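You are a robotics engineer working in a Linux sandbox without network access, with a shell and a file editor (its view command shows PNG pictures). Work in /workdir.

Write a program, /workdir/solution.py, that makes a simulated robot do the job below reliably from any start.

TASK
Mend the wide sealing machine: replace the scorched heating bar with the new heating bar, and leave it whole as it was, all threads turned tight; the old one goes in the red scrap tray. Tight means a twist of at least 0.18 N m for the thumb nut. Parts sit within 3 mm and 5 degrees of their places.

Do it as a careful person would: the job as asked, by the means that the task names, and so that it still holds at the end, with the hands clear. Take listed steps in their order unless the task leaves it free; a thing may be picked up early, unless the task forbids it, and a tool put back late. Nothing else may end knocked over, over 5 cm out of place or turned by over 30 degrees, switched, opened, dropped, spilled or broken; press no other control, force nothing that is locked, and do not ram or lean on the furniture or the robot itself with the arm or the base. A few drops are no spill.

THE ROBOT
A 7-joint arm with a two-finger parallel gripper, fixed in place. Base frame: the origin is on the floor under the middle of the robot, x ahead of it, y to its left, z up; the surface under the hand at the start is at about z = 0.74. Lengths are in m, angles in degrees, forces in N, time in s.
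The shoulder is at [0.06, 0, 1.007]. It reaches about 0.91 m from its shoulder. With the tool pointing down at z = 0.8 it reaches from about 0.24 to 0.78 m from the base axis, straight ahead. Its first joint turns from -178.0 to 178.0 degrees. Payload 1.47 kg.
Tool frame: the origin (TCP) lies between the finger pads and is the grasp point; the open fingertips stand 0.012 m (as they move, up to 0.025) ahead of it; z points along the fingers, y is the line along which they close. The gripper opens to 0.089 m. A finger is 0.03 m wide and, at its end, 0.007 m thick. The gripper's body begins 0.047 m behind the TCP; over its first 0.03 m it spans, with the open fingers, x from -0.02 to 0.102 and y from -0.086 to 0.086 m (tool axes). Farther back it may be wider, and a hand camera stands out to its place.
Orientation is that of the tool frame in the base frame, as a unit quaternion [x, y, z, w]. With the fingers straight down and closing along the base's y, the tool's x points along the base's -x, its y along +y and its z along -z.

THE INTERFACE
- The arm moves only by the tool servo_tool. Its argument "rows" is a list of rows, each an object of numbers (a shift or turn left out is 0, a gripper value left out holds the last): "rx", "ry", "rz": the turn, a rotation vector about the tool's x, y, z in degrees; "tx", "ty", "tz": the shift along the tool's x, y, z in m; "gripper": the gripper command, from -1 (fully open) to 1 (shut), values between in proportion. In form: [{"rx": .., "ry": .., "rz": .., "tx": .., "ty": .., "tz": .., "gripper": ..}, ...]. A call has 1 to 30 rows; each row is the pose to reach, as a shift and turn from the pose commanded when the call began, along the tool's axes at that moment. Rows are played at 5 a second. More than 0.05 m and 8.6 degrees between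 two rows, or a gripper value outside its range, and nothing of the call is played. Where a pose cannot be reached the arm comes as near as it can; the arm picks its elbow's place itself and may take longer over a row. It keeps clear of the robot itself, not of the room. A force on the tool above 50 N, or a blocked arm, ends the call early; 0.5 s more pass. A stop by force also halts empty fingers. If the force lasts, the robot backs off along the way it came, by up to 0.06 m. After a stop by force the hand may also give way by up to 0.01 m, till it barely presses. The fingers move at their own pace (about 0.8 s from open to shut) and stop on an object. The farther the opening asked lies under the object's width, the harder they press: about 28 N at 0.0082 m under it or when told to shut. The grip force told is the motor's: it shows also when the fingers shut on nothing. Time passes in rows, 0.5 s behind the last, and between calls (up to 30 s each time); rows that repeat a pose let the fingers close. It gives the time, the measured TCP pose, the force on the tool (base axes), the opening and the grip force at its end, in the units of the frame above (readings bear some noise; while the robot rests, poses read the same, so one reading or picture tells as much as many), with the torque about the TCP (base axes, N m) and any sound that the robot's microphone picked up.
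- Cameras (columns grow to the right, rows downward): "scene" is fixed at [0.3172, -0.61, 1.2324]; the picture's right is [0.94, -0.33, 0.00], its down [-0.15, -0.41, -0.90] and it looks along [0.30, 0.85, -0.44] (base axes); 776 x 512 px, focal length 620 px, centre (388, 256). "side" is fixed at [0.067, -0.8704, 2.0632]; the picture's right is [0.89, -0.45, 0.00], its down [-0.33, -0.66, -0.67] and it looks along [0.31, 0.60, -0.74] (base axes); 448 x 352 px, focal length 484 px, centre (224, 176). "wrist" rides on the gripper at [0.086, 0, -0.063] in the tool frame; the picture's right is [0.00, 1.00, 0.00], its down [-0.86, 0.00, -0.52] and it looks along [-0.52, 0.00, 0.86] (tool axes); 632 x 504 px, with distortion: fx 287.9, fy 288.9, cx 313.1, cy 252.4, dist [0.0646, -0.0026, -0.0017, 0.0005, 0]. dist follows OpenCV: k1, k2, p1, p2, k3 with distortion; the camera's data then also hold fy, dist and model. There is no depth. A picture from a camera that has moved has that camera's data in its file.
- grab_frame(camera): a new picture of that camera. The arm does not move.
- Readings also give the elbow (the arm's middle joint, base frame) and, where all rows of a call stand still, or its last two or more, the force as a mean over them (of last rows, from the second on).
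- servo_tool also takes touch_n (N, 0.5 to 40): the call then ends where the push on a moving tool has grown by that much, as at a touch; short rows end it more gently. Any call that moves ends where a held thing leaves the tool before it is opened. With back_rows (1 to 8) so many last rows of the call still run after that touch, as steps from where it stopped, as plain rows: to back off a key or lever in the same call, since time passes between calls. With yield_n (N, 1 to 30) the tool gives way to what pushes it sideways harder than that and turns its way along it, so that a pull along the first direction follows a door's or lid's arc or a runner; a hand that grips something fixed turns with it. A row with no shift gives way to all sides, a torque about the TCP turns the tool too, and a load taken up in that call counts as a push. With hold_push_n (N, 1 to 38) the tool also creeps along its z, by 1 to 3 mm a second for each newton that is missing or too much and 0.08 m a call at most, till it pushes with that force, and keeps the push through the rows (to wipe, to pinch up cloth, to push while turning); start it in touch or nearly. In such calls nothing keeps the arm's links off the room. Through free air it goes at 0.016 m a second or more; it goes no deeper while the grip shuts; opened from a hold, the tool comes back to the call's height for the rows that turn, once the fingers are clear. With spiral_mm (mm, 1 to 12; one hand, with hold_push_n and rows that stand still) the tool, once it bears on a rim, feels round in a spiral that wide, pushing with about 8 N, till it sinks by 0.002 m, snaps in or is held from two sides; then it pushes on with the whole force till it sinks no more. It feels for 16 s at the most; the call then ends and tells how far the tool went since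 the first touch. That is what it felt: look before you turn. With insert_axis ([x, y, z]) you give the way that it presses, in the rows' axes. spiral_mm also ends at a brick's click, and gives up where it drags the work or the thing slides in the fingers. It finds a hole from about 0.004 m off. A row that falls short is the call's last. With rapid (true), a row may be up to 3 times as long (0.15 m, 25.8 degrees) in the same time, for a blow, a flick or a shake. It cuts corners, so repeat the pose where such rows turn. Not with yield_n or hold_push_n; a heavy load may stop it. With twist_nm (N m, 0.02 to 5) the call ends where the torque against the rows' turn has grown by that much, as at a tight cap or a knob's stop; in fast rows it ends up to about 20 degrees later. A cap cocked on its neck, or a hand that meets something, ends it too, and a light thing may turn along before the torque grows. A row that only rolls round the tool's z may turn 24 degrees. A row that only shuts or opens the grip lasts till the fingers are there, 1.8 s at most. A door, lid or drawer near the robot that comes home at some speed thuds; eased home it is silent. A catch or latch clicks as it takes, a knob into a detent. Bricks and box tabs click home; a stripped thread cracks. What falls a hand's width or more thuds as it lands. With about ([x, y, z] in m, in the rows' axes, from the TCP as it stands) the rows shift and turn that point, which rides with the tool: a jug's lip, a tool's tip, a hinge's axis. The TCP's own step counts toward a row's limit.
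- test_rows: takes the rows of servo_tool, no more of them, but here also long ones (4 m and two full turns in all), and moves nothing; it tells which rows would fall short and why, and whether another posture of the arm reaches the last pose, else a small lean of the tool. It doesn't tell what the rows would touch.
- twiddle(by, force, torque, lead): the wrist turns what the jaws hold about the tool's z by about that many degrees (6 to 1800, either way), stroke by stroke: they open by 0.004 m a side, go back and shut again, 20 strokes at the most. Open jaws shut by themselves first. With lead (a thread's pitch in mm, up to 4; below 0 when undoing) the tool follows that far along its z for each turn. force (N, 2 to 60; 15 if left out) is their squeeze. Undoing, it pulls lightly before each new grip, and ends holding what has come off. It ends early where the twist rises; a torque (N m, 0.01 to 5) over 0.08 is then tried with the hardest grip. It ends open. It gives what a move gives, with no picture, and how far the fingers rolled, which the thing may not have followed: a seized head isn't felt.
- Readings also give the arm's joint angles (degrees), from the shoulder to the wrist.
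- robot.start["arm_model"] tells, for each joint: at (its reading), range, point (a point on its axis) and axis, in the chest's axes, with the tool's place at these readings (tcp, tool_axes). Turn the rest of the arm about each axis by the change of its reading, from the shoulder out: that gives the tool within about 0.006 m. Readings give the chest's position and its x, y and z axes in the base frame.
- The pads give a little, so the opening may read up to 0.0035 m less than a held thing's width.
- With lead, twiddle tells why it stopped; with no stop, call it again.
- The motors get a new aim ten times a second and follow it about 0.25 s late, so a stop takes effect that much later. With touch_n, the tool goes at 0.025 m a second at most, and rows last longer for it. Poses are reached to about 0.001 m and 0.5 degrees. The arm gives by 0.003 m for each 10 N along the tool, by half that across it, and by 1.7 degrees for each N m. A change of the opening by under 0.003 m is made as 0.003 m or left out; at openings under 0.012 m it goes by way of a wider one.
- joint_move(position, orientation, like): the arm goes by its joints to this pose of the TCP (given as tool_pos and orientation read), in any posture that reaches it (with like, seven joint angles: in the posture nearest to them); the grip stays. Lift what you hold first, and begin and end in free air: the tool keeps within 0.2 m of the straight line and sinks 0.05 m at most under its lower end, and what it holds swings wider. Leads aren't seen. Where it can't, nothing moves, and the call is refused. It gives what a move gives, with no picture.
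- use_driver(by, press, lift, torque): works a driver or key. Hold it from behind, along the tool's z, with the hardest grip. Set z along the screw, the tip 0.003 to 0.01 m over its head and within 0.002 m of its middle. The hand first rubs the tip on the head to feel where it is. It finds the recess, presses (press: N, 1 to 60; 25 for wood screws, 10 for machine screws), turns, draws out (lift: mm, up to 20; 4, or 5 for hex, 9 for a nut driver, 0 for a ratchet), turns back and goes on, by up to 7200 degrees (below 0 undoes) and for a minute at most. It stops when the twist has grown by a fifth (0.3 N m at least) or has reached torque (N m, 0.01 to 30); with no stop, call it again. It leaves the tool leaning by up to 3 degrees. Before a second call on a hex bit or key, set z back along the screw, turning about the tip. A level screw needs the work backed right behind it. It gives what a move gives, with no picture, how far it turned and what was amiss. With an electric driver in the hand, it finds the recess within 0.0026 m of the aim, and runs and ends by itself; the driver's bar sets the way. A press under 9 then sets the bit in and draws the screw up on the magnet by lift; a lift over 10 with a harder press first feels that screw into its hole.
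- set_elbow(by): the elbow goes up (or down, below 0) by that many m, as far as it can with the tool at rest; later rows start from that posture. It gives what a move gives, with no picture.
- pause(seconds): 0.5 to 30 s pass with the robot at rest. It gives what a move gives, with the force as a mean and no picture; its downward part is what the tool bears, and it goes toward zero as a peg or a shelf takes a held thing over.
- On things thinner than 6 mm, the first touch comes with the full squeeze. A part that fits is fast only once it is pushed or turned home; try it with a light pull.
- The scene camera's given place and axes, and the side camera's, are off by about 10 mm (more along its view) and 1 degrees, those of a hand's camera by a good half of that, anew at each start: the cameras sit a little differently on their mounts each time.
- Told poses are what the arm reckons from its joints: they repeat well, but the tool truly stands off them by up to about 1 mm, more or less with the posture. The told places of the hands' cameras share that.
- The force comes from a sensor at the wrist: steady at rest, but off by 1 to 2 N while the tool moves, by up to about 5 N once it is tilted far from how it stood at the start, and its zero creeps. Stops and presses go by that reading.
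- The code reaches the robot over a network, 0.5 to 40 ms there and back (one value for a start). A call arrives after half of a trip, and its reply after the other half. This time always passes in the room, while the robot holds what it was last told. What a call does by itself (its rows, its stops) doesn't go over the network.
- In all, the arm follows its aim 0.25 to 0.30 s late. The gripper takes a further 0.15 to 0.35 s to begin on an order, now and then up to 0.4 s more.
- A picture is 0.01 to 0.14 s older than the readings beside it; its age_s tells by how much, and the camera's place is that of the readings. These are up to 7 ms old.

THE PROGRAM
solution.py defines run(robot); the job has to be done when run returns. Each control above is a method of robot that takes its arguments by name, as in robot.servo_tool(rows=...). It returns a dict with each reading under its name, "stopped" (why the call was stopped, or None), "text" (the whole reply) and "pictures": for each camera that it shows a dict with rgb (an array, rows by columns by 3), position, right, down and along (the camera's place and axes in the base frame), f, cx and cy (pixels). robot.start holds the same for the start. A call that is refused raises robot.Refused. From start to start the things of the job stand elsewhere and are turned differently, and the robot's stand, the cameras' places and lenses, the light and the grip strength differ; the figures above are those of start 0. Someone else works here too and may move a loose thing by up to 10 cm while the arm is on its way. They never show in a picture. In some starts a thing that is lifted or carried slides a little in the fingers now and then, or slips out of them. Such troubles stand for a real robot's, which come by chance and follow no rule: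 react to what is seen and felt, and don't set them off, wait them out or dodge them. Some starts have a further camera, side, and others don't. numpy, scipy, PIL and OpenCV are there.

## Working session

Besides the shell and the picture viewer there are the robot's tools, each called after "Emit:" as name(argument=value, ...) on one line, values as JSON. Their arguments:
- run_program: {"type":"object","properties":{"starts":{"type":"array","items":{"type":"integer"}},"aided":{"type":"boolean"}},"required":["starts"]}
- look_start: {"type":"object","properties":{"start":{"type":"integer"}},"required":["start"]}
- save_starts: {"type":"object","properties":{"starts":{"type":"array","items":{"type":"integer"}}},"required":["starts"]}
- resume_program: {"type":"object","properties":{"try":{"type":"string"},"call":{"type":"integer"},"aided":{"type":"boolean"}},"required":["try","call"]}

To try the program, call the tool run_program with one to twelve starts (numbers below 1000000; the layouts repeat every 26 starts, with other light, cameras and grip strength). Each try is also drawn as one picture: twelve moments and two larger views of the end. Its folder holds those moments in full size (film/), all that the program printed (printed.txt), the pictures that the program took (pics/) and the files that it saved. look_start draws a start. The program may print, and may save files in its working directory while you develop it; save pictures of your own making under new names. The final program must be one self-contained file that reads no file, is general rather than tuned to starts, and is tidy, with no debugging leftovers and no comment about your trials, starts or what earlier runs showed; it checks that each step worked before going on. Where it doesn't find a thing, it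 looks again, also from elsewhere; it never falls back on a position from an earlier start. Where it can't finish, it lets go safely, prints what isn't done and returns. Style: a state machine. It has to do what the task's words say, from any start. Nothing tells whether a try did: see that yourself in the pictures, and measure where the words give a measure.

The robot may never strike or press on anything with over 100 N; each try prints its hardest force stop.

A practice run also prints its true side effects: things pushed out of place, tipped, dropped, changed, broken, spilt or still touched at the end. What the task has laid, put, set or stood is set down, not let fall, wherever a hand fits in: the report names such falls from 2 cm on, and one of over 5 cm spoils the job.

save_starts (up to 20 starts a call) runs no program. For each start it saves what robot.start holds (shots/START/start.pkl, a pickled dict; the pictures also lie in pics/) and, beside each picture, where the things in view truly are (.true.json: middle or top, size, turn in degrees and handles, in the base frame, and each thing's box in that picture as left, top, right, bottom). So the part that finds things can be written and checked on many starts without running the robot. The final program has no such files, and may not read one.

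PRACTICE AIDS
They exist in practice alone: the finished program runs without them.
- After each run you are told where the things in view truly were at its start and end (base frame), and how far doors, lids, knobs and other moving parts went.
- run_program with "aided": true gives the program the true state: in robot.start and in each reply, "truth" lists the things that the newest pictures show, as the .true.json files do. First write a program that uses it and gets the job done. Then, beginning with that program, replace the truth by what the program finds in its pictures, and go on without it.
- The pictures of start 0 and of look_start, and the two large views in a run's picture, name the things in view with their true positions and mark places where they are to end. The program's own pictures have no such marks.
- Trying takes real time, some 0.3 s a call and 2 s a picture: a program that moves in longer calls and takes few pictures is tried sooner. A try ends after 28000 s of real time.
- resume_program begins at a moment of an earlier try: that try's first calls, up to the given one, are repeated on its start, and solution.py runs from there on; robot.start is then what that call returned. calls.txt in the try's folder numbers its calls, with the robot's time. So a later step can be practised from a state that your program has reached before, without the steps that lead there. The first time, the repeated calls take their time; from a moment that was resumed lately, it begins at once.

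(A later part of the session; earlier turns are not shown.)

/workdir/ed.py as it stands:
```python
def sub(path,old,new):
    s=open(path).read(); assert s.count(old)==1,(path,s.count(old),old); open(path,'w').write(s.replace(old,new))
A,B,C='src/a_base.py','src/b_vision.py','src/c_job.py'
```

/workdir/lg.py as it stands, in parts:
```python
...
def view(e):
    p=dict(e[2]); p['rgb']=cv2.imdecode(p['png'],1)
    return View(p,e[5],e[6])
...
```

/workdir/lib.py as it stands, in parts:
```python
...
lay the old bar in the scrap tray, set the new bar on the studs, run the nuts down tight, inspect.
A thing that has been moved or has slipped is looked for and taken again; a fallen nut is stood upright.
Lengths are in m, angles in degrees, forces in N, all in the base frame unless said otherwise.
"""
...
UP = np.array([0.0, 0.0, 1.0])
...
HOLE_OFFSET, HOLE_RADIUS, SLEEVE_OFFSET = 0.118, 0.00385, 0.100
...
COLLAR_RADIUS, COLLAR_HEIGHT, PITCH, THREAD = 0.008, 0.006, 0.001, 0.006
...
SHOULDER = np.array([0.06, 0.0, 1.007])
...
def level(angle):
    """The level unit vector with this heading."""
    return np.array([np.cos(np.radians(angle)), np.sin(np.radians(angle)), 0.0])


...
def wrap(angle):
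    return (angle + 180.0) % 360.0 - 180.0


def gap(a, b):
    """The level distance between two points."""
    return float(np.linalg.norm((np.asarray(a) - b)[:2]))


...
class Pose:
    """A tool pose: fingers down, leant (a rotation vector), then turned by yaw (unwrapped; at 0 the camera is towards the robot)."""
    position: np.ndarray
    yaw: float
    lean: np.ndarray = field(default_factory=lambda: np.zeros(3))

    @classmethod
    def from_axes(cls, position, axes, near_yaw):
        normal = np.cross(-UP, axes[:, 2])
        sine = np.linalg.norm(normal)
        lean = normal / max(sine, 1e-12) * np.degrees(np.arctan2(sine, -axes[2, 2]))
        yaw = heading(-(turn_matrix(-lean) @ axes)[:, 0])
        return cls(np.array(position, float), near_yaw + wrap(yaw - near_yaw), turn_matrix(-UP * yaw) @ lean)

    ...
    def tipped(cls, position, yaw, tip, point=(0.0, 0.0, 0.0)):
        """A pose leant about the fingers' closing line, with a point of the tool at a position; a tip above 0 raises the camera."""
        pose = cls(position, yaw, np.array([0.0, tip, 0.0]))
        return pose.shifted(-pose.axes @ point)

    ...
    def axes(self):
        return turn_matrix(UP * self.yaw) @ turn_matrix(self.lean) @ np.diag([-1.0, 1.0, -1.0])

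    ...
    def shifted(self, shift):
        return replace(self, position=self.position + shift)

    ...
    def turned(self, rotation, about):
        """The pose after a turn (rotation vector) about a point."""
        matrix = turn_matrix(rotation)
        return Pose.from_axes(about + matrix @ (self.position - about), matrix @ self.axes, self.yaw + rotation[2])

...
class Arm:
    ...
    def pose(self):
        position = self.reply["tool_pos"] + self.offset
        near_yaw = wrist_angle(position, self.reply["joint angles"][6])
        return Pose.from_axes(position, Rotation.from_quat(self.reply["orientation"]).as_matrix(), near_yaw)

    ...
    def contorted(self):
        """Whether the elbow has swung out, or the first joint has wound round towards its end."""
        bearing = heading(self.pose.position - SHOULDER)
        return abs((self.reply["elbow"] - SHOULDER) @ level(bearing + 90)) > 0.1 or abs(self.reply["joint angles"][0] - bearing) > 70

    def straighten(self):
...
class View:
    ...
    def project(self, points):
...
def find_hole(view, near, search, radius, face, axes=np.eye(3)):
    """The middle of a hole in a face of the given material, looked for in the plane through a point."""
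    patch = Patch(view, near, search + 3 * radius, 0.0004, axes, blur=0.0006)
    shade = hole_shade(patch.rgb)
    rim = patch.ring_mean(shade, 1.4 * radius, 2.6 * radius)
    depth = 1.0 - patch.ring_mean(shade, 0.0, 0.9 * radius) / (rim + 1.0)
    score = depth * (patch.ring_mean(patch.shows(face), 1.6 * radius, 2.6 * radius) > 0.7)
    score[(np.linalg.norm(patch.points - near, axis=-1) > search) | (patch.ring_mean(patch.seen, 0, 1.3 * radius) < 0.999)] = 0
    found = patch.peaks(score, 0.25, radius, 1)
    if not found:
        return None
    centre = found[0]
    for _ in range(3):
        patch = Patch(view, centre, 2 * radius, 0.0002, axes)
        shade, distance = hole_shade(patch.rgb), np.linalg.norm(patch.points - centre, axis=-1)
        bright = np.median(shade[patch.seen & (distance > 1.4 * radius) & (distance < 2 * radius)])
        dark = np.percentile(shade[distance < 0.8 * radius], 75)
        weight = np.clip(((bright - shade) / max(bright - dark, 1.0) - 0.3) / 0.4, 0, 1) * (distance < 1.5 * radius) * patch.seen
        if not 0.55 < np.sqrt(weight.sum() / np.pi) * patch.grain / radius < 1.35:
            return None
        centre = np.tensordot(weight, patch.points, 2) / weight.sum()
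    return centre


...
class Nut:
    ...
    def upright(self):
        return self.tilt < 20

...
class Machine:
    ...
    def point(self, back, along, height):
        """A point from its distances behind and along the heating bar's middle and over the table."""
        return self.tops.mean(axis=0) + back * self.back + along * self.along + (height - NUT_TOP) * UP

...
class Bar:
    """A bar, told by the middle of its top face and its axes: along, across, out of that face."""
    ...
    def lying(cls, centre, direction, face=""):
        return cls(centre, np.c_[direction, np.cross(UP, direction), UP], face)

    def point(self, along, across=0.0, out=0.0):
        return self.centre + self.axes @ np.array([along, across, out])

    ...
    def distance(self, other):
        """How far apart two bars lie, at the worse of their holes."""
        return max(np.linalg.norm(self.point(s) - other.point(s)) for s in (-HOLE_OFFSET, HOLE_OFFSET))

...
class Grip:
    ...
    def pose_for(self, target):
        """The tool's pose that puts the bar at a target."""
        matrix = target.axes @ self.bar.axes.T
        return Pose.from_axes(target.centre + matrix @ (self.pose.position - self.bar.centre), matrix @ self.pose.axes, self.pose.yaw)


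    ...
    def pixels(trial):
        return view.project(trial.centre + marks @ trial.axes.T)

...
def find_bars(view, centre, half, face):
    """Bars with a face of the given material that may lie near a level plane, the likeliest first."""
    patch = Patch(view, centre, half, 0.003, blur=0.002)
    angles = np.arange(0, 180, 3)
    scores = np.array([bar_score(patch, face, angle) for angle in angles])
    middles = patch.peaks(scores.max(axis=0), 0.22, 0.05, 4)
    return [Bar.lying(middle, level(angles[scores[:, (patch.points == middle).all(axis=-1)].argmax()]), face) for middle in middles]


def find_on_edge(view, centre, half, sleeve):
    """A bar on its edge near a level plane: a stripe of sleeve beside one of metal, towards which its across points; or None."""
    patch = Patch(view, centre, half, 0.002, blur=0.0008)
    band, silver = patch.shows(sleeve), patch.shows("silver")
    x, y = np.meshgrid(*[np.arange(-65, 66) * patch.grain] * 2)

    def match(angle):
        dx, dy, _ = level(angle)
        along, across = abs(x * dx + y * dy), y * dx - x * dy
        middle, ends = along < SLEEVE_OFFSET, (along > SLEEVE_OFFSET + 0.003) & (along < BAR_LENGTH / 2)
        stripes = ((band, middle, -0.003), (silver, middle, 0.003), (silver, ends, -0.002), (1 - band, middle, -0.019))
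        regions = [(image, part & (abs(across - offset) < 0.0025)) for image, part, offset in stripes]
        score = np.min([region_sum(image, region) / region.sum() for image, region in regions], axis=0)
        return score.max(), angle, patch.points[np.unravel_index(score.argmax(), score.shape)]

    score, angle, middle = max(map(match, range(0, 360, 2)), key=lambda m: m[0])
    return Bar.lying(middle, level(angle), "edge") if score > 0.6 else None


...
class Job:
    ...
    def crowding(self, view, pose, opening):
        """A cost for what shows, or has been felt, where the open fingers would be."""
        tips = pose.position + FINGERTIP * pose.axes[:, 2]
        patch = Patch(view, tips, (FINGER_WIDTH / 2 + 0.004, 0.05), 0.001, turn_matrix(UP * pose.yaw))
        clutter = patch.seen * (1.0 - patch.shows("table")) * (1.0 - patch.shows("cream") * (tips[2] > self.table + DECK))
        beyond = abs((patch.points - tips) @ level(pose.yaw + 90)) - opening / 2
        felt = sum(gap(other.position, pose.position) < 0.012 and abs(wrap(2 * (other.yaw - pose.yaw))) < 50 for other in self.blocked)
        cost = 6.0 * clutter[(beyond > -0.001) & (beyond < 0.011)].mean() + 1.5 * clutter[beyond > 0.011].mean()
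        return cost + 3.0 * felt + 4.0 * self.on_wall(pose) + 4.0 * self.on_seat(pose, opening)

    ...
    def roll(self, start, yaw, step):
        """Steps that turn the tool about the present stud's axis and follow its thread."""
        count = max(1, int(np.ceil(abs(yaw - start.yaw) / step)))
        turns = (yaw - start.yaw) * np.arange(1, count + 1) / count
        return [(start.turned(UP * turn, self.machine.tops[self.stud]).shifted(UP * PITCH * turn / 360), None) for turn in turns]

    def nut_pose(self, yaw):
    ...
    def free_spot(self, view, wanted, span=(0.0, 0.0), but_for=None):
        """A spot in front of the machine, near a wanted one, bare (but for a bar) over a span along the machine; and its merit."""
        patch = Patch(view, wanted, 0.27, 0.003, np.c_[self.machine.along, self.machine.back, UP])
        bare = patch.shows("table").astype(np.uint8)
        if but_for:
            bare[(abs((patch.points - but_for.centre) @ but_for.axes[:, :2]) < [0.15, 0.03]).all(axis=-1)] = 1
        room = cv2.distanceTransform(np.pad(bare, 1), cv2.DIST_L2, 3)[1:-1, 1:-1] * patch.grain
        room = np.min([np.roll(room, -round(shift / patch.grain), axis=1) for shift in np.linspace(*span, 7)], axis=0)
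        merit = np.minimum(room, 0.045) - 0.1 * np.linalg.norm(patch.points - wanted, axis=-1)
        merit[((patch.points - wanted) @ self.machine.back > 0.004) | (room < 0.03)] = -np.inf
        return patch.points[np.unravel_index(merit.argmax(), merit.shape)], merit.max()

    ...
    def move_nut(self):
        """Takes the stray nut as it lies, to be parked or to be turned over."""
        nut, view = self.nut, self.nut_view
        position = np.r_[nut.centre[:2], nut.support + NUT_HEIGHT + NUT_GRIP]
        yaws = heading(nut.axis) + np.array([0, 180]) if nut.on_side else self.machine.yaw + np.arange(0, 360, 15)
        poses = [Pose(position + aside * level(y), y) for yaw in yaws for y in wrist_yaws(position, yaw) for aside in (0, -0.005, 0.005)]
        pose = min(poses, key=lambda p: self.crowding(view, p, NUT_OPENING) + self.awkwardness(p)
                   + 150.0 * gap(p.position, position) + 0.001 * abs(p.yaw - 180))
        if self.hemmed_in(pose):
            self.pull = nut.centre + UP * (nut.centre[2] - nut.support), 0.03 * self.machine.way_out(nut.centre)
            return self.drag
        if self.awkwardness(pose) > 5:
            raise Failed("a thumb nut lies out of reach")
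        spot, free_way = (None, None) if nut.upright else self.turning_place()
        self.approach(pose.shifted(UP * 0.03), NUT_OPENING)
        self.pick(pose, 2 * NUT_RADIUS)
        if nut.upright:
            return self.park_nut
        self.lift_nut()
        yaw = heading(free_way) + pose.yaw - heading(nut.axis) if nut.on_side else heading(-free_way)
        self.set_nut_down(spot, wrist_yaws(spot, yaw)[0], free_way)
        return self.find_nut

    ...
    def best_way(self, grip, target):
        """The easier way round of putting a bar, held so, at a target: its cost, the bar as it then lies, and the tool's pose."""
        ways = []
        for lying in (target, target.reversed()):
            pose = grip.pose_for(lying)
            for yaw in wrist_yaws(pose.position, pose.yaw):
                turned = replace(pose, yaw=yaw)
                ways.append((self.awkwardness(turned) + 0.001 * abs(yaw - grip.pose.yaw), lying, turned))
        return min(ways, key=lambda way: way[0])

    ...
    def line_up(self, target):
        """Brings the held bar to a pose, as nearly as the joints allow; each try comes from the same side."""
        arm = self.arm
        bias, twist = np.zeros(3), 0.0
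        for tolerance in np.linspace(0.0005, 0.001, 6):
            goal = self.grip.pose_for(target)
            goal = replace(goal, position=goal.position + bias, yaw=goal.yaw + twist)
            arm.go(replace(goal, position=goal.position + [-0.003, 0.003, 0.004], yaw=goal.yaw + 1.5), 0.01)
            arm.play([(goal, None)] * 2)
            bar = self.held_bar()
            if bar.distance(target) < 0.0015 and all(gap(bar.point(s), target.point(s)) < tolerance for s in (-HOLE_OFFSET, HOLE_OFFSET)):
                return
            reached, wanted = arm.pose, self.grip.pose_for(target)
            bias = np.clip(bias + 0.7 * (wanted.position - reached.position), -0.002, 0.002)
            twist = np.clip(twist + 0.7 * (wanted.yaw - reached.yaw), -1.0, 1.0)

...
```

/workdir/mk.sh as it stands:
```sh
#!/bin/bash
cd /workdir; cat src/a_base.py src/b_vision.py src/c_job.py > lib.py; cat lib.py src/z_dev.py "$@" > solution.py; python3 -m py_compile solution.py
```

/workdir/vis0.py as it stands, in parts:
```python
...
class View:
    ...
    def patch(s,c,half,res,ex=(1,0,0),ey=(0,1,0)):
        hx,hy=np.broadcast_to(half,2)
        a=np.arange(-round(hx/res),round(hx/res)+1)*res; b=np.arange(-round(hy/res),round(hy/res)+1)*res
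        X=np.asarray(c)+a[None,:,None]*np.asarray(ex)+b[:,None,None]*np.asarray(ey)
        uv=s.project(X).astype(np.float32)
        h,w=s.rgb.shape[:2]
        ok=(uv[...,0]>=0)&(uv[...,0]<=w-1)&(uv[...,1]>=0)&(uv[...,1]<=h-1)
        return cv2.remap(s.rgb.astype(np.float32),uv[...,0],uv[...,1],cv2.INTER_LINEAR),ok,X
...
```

Emit:
run_program(starts=[0,4,8,17,21,13], aided=true)

```text
start 0: the program ran to its end; ended at 114 s after 75 calls; force stops 0; side effects: none; picture: runs/033_start0/film.png
truly, at the start (base frame, m): new heating bar middle [0.53, -0.106, 0.746], turned -8.0 degrees; thumb nut middle [0.53, 0.198, 0.817], turned -90.0 degrees; thumb nut middle [0.53, -0.038, 0.817], turned -90.0 degrees; scorched heating bar middle [0.53, 0.08, 0.801], turned -90.0 degrees; scrap tray top [0.59, 0.35, 0.744], turned -90.0 degrees; press bar middle [0.649, 0.08, 0.908], turned to 100.0 degrees (shut 0.0, open 100.0); red scrap tray middle [0.59, 0.35, 0.754], turned -90.0 degrees
truly, at the end (base frame, m): new heating bar middle [0.321, -0.106, 0.746], turned -8.0 degrees; thumb nut middle [0.53, 0.198, 0.817], turned -90.0 degrees; thumb nut middle [0.53, -0.038, 0.817], turned -90.0 degrees; scorched heating bar middle [0.53, 0.08, 0.801], turned -90.0 degrees; scrap tray top [0.59, 0.35, 0.744], turned -90.0 degrees; bar rest middle [0.58, -0.195, 0.746], turned 0.0 degrees; soy cracker pack middle [0.479, -0.353, 0.767], turned -16.0 degrees; press bar middle [0.649, 0.08, 0.908], turned to 100.0 degrees (shut 0.0, open 100.0); shrimp cracker pack middle [0.56, -0.353, 0.767], turned 95.0 degrees; soy cracker pack middle [0.479, -0.434, 0.767], turned -53.0 degrees; soy cracker pack middle [0.641, -0.353, 0.767], turned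 -154.0 degrees; seaweed cracker pack middle [0.56, -0.434, 0.767], turned 58.0 degrees
truly, parts that move: press bar turns from 0 (shut) to 100 (open) degrees: 100 at the start, 100 to 100 on the way, 100 at the end
face gold [ 0.531 -0.105  0.751] [-0.17  -0.     0.012]
lay_out_bar: the held thing has left the fingers
face gold [ 0.451 -0.105  0.751] None
real 198 calls 75 sim 113.5

start 4: the program ran to its end; ended at 108 s after 76 calls; force stops 0; side effects: none; picture: runs/033_start4/film.png
truly, at the start (base frame, m): new heating bar middle [0.675, -0.254, 0.753], turned -21.0 degrees; thumb nut middle [0.63, 0.098, 0.817], turned -90.0 degrees; thumb nut middle [0.63, -0.138, 0.817], turned -90.0 degrees; scorched heating bar middle [0.63, -0.02, 0.801], turned -90.0 degrees; scrap tray top [0.69, 0.25, 0.744], turned -90.0 degrees; soy cracker pack middle [0.579, -0.453, 0.767], turned -16.0 degrees; soy cracker pack middle [0.579, -0.534, 0.767], turned -53.0 degrees; shrimp cracker pack middle [0.66, -0.453, 0.767], turned 95.0 degrees; bar rest middle [0.68, -0.295, 0.746], turned 0.0 degrees; seaweed cracker pack middle [0.66, -0.534, 0.767], turned 58.0 degrees; seaweed cracker pack middle [0.579, -0.615, 0.767], turned -90.0 degrees; soy cracker pack middle [0.741, -0.453, 0.767], turned -154.0 degrees
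truly, at the end (base frame, m): new heating bar middle [0.491, -0.135, 0.746], turned -55.0 degrees; thumb nut middle [0.63, 0.098, 0.817], turned -90.0 degrees; thumb nut middle [0.63, -0.138, 0.817], turned -90.0 degrees; scorched heating bar middle [0.63, -0.02, 0.801], turned -90.0 degrees; scrap tray top [0.69, 0.25, 0.744], turned -90.0 degrees; press bar middle [0.749, -0.02, 0.908], turned to 100.0 degrees (shut 0.0, open 100.0); bar rest middle [0.68, -0.295, 0.746], turned 0.0 degrees; soy cracker pack middle [0.579, -0.453, 0.767], turned -16.0 degrees; shrimp cracker pack middle [0.66, -0.453, 0.767], turned 95.0 degrees; soy cracker pack middle [0.741, -0.453, 0.767], turned -154.0 degrees; soy cracker pack middle [0.579, -0.534, 0.767], turned -53.0 degrees
truly, parts that move: press bar turns from 0 (shut) to 100 (open) degrees: 100 at the start, 100 to 100 on the way, 100 at the end
face gold [ 0.675 -0.254  0.76 ] [-0.17   0.     0.012]
lay_out_bar: the held thing has left the fingers
face gold [ 0.491 -0.134  0.751] None
real 180 calls 76 sim 107.5

start 8: the program ran to its end; ended at 237 s after 126 calls; force stops 0; side effects: none; picture: runs/033_start8/film.png
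truly, at the start (base frame, m): new heating bar middle [0.677, -0.077, 0.758], turned 7.0 degrees; thumb nut middle [0.63, 0.298, 0.817], turned -90.0 degrees; thumb nut middle [0.63, 0.062, 0.817], turned -90.0 degrees; scorched heating bar middle [0.63, 0.18, 0.801], turned -90.0 degrees; scrap tray top [0.69, 0.45, 0.744], turned -90.0 degrees
truly, at the end (base frame, m): new heating bar middle [0.461, 0.191, 0.746], turned 90.0 degrees; thumb nut middle [0.63, 0.298, 0.817], turned -90.0 degrees; thumb nut middle [0.63, 0.062, 0.817], turned -90.0 degrees; scorched heating bar middle [0.63, 0.18, 0.801], turned -90.0 degrees; scrap tray top [0.69, 0.45, 0.744], turned -90.0 degrees; press bar middle [0.749, 0.18, 0.908], turned to 100.0 degrees (shut 0.0, open 100.0); red scrap tray middle [0.69, 0.45, 0.754], turned -90.0 degrees
truly, parts that move: press bar turns from 0 (shut) to 100 (open) degrees: 100 at the start, 100 to 100 on the way, 100 at the end
face gold [ 0.677 -0.077  0.764] [-0.17   0.     0.012]
face silver [0.46  0.168 0.752] [-0.17   0.     0.012]
face gold [0.46  0.19  0.752] None
real 365 calls 126 sim 236.8

start 17: the program ran to its end; ended at 231 s after 124 calls; force stops 0; side effects: none; picture: runs/033_start17/film.png
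truly, at the start (base frame, m): new heating bar middle [0.63, -0.112, 0.752], turned -134.0 degrees; thumb nut middle [0.53, 0.248, 0.817], turned -90.0 degrees; thumb nut middle [0.53, 0.012, 0.817], turned -90.0 degrees; scorched heating bar middle [0.53, 0.13, 0.801], turned -90.0 degrees; scrap tray top [0.59, 0.4, 0.744], turned -90.0 degrees; press bar middle [0.649, 0.13, 0.908], turned to 100.0 degrees (shut 0.0, open 100.0)
truly, at the end (base frame, m): new heating bar middle [0.36, 0.141, 0.746], turned -90.0 degrees; thumb nut middle [0.53, 0.248, 0.817], turned -90.0 degrees; thumb nut middle [0.53, 0.012, 0.817], turned -90.0 degrees; scorched heating bar middle [0.53, 0.13, 0.801], turned -90.0 degrees; scrap tray top [0.59, 0.4, 0.744], turned -90.0 degrees; press bar middle [0.649, 0.13, 0.908], turned to 100.0 degrees (shut 0.0, open 100.0); bar rest middle [0.611, -0.157, 0.746], turned 26.0 degrees; red scrap tray middle [0.59, 0.4, 0.754], turned -90.0 degrees
truly, parts that move: press bar turns from 0 (shut) to 100 (open) degrees: 100 at the start, 100 to 100 on the way, 100 at the end
face gold [ 0.629 -0.111  0.758] [-0.17  -0.     0.012]
face silver [0.359 0.119 0.752] [-0.17  -0.     0.012]
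face gold [0.359 0.142 0.75 ] None
real 366 calls 124 sim 231.3

start 21: the program ran to its end; ended at 227 s after 125 calls; force stops 0; side effects: none; picture: runs/033_start21/film.png
truly, at the start (base frame, m): new heating bar middle [0.473, -0.244, 0.758], turned 151.0 degrees; thumb nut middle [0.53, 0.098, 0.817], turned -90.0 degrees; thumb nut middle [0.53, -0.138, 0.817], turned -90.0 degrees; scorched heating bar middle [0.53, -0.02, 0.801], turned -90.0 degrees; scrap tray top [0.59, 0.25, 0.744], turned -90.0 degrees; press bar middle [0.649, -0.02, 0.908], turned to 100.0 degrees (shut 0.0, open 100.0); red scrap tray middle [0.59, 0.25, 0.754], turned -90.0 degrees
truly, at the end (base frame, m): new heating bar middle [0.36, -0.013, 0.746], turned 90.0 degrees; thumb nut middle [0.53, 0.098, 0.817], turned -90.0 degrees; thumb nut middle [0.53, -0.138, 0.817], turned -90.0 degrees; scorched heating bar middle [0.53, -0.02, 0.801], turned -90.0 degrees; scrap tray top [0.59, 0.25, 0.744], turned -90.0 degrees; press bar middle [0.649, -0.02, 0.908], turned to 100.0 degrees (shut 0.0, open 100.0); red scrap tray middle [0.59, 0.25, 0.754], turned -90.0 degrees; bar rest middle [0.54, -0.292, 0.746], turned -23.0 degrees
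truly, parts that move: press bar turns from 0 (shut) to 100 (open) degrees: 100 at the start, 100 to 100 on the way, 100 at the end
face gold [ 0.473 -0.245  0.761] [-0.17   0.     0.012]
face silver [ 0.363 -0.026  0.749] [-0.17   0.     0.012]
face gold [ 0.361 -0.013  0.748] None
real 340 calls 125 sim 227.3

start 13: the program ran to its end; ended at 232 s after 125 calls; force stops 0; side effects: none; picture: runs/033_start13/film.png
truly, at the start (base frame, m): new heating bar middle [0.553, -0.064, 0.746], turned -169.0 degrees; thumb nut middle [0.58, 0.248, 0.817], turned -90.0 degrees; thumb nut middle [0.58, 0.012, 0.817], turned -90.0 degrees; scorched heating bar middle [0.58, 0.13, 0.801], turned -90.0 degrees; scrap tray top [0.64, 0.4, 0.744], turned -90.0 degrees; soy cracker pack middle [0.529, -0.303, 0.767], turned -16.0 degrees; shrimp cracker pack middle [0.61, -0.303, 0.767], turned 95.0 degrees; bar rest middle [0.63, -0.145, 0.746], turned 0.0 degrees; soy cracker pack middle [0.529, -0.384, 0.767], turned -53.0 degrees; press bar middle [0.699, 0.13, 0.908], turned to 100.0 degrees (shut 0.0, open 100.0); seaweed cracker pack middle [0.61, -0.384, 0.767], turned 58.0 degrees; soy cracker pack middle [0.691, -0.303, 0.767], turned -154.0 degrees
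truly, at the end (base frame, m): new heating bar middle [0.41, 0.145, 0.746], turned -90.0 degrees; thumb nut middle [0.58, 0.248, 0.817], turned -90.0 degrees; thumb nut middle [0.58, 0.012, 0.817], turned -90.0 degrees; scorched heating bar middle [0.58, 0.13, 0.801], turned -90.0 degrees; scrap tray top [0.64, 0.4, 0.744], turned -90.0 degrees; press bar middle [0.699, 0.13, 0.908], turned to 100.0 degrees (shut 0.0, open 100.0); red scrap tray middle [0.64, 0.4, 0.754], turned -90.0 degrees
truly, parts that move: press bar turns from 0 (shut) to 100 (open) degrees: 100 at the start, 100 to 100 on the way, 100 at the end
face gold [ 0.553 -0.064  0.752] [-0.17  -0.     0.012]
face silver [0.412 0.119 0.752] [-0.17  -0.     0.012]
face gold [0.41  0.144 0.752] None
real 367 calls 125 sim 232.0
```

```bash
cd /workdir; python3 - <<'E'
from ed import *
sub(A,'''A thing that has been moved or has slipped is looked for and taken again; a fallen nut is stood upright.
''','''A thing that has been moved or has slipped is looked for, turned the right way up if need be, and taken again.
''')
E
./mk.sh; python3 -m pyflakes lib.py 2>&1 | head; awk 'length>128{print FILENAME":"FNR": "length}' src/[abc]_*.py; python3 - <<'E'
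import re,ast
s=open('/workdir/lib.py').read()
t=ast.parse(s)
names=set()
for n in ast.walk(t):
    if isinstance(n,(ast.FunctionDef,ast.ClassDef)): names.add(n.name)
    if isinstance(n,ast.Name) and isinstance(n.ctx,ast.Store): names.add(n.id)
    if isinstance(n,ast.Attribute) and isinstance(n.ctx,ast.Store): names.add(n.attr)
    if isinstance(n,ast.alias): names.add(n.asname or n.name)
print([n for n in names if len(re.findall(r'\b'+n+r'\b',s))<2])
E
grep -n "#" lib.py | grep -v -- "-----" | cut -c1-150 | wc -l; grep -n -i -E "start [0-9]|run [0-9]|trial|debug|todo|earlier" lib.py
```

```text
python3.13: No module named pyflakes
src/a_base.py:113: 133
src/a_base.py:128: 132
src/a_base.py:214: 133
src/b_vision.py:126: 129
src/b_vision.py:337: 134
src/b_vision.py:455: 132
src/b_vision.py:459: 129
src/c_job.py:162: 135
src/c_job.py:346: 129
src/c_job.py:462: 131
src/c_job.py:570: 137
src/c_job.py:662: 130
src/c_job.py:819: 138
[]
31
718:    def pixels(trial):
719:        return view.project(trial.centre + marks @ trial.axes.T)
```

```bash
cd /workdir; python3 - <<'E'
from ed import *
sub(A,'''"""A tool pose: fingers down, leant (a rotation vector), then turned by yaw (unwrapped; at 0 the camera is towards the robot)."""''',
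'''"""A tool pose: fingers down, leant (a rotation vector), then turned by yaw (unwrapped; 0: camera towards the robot)."""''')
sub(A,'''"""A pose leant about the fingers' closing line, with a point of the tool at a position; a tip above 0 raises the camera."""''',
'''"""A pose with a point of the tool at a position, leant about the closing line; a tip above 0 raises the camera."""''')
sub(A,'''        return abs((self.reply["elbow"] - SHOULDER) @ level(bearing + 90)) > 0.1 or abs(self.reply["joint angles"][0] - bearing) > 70
''','''        swing = (self.reply["elbow"] - SHOULDER) @ level(bearing + 90)
        return abs(swing) > 0.1 or abs(self.reply["joint angles"][0] - bearing) > 70
''')
sub(B,'''        weight = np.clip(((bright - shade) / max(bright - dark, 1.0) - 0.3) / 0.4, 0, 1) * (distance < 1.5 * radius) * patch.seen
''','''        darkness = (bright - shade) / max(bright - dark, 1.0)
        weight = np.clip((darkness - 0.3) / 0.4, 0, 1) * (distance < 1.5 * radius) * patch.seen
''')
sub(B,'''        return Pose.from_axes(target.centre + matrix @ (self.pose.position - self.bar.centre), matrix @ self.pose.axes, self.pose.yaw)
''','''        position = target.centre + matrix @ (self.pose.position - self.bar.centre)
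        return Pose.from_axes(position, matrix @ self.pose.axes, self.pose.yaw)
''')
sub(B,'''    return [Bar.lying(middle, level(angles[scores[:, (patch.points == middle).all(axis=-1)].argmax()]), face) for middle in middles]
''','''    return [Bar.lying(middle, level(angles[scores[:, (patch.points == middle).all(axis=-1)].argmax()]), face)
            for middle in middles]
''')
sub(B,'''"""A bar on its edge near a level plane: a stripe of sleeve beside one of metal, towards which its across points; or None."""''',
'''"""A bar on its edge near a level plane, or None: a stripe of sleeve beside one of metal, to which its across points."""''')
sub(C,'''        felt = sum(gap(other.position, pose.position) < 0.012 and abs(wrap(2 * (other.yaw - pose.yaw))) < 50 for other in self.blocked)
''','''        felt = sum(gap(other.position, pose.position) < 0.012 and abs(wrap(2 * (other.yaw - pose.yaw))) < 50
                   for other in self.blocked)
''')
sub(C,'''        return [(start.turned(UP * turn, self.machine.tops[self.stud]).shifted(UP * PITCH * turn / 360), None) for turn in turns]
''','''        top = self.machine.tops[self.stud]
        return [(start.turned(UP * turn, top).shifted(UP * PITCH * turn / 360), None) for turn in turns]
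''')
sub(C,'''"""A spot in front of the machine, near a wanted one, bare (but for a bar) over a span along the machine; and its merit."""''',
'''"""A spot near a wanted one in front of the machine, bare (but for a bar) over a span along it; and its merit."""''')
sub(C,'''        poses = [Pose(position + aside * level(y), y) for yaw in yaws for y in wrist_yaws(position, yaw) for aside in (0, -0.005, 0.005)]
''','''        poses = [Pose(position + aside * level(y), y)
                 for yaw in yaws for y in wrist_yaws(position, yaw) for aside in (0, -0.005, 0.005)]
''')
sub(C,'''"""The easier way round of putting a bar, held so, at a target: its cost, the bar as it then lies, and the tool's pose."""''',
'''"""The easier way round of putting a held bar at a target: its cost, the bar as it then lies, and the tool's pose."""''')
sub(C,'''            if bar.distance(target) < 0.0015 and all(gap(bar.point(s), target.point(s)) < tolerance for s in (-HOLE_OFFSET, HOLE_OFFSET)):
''','''            miss = max(gap(bar.point(s), target.point(s)) for s in (-HOLE_OFFSET, HOLE_OFFSET))
            if miss < tolerance and bar.distance(target) < 0.0015:
''')
sub(B,'''    def pixels(trial):
        return view.project(trial.centre + marks @ trial.axes.T)
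''','''    def pixels(candidate):
        return view.project(candidate.centre + marks @ candidate.axes.T)
''')
E
./mk.sh; awk 'length>128{print FILENAME":"FNR": "length}' src/[abc]_*.py; cp lib.py solution.py; python3 -m py_compile solution.py; wc -l solution.py; md5sum solution.py; sed -n '/def lay_out_bar/,/def line_up/p' solution.py; sed -n 36,58p solution.py
```

```text
1674 solution.py
241b80edd8f899c350605d66134ae3be  solution.py
    def lay_out_bar(self):
        """Lays the face-down bar where it can be turned over."""
        self.troubles["the new bar has to be turned over"] += 1
        target = self.carry_bar()
        self.held_bar()
        rest = self.grip.pose_for(target.at_height(self.bench.centre[2]))
        self.arm.go(rest.shifted(UP * 0.025), 0.02)
        if not self.arm.feel_to(rest.shifted(-UP * 0.003), 5, slack=0.01):
            raise Failed("the new bar doesn't go down on the table")
        self.let_bar_go()
        return self.turn_bar

    def turn_bar(self):
        """Holds the bar by one end, stands it on the other, and lays it down the other way up; it pivots in the pads."""
        arm, bar, yaw = self.arm, self.bars["gold"], self.arm.aim.yaw
        hanging = END_OFFSET + BAR_LENGTH / 2 + 0.03

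        def pinch(along, height, tip):
            return Pose.tipped(np.r_[bar.point(along)[:2], self.table + height], yaw, tip, BAR_PINCH)

        arm.go(pinch(END_OFFSET, 0.05, -15))
        self.pick(pinch(END_OFFSET, 0.011, -15), BAR_WIDTH)
        arm.go(pinch(END_OFFSET, hanging, -15), 0.02)
        arm.go(pinch(END_OFFSET, hanging, 75))
        if not arm.glide(arm.aim.shifted(-UP * 0.06), 0.004, touch_n=4):
            raise Failed("the new bar doesn't stand on its end")
        for _ in range(3):
            arm.glide(arm.aim.shifted(0.055 * level(yaw)), 0.002, hold_push_n=10, insert_axis=(-UP @ arm.aim.axes).tolist())
        arm.go(pinch(-END_OFFSET, 0.06, 0), 0.01)
        arm.feel_to(pinch(-END_OFFSET, 0.005, 0), 8)
        arm.release(BAR_OPENING)
        arm.go(arm.aim.shifted(UP * 0.05), 0.02)
        return self.next_step

    def line_up(self, target):
SHOULDER = np.array([0.06, 0.0, 1.007])
ARM_LENGTH, WRIST_STEP, HAND_LENGTH, NEAREST, WRIST_LIMIT = 0.638, 0.076, 0.247, 0.22, 172.0
FULL_OPENING, FINGERTIP, FINGER_WIDTH = 0.089, 0.025, 0.030
CAMERA = np.array([0.0862, 0.0, -0.063])
BODY_EDGE = np.array([0.0, 0.046, 0.050])    # where the gripper's body begins to hide the view, in the camera's axes
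HAND_CORNERS = np.array([[0.11, 0.0, -0.06]] + [[x, y, -0.06] for x in (-0.04, 0.04) for y in (-0.08, 0.08)])

# The way of working.
NUT_GRIP = 0.0095            # TCP over the top of a held nut
BAR_GRIP = 0.0155            # TCP over the top of a held bar
BAR_OFFSET = 0.035           # grip this far from the bar's middle: one hole is then under the camera
END_OFFSET = 0.09            # and this far from it to turn the bar over
NUT_PINCH, BAR_PINCH = (0.002, 0.0, 0.0225), (0.0, 0.0, 0.020)    # about these points of the tool the parts are turned over
PARKING, BENCH = -0.11, -0.17    # so far behind the bar's place loose nuts stand, and a bar is turned over
NUT_OPENING, BAR_OPENING = 0.037, 0.033
NUT_CARRY = STUD_TIP + 0.012    # the underside of a carried nut over the table
BAR_CARRY = STUD_TIP + 0.035    # that of a carried bar, with room for it to droop
SWING_HEIGHT = TABLE_GUESS + 0.36    # here the hand has room to swing while the arm changes its posture
TIGHT, TIGHT_ENOUGH = 0.32, 0.24    # N m: the twist aimed at, and the least taken if the pads slip sooner


class Failed(Exception):
    """A step can't be finished."""
```

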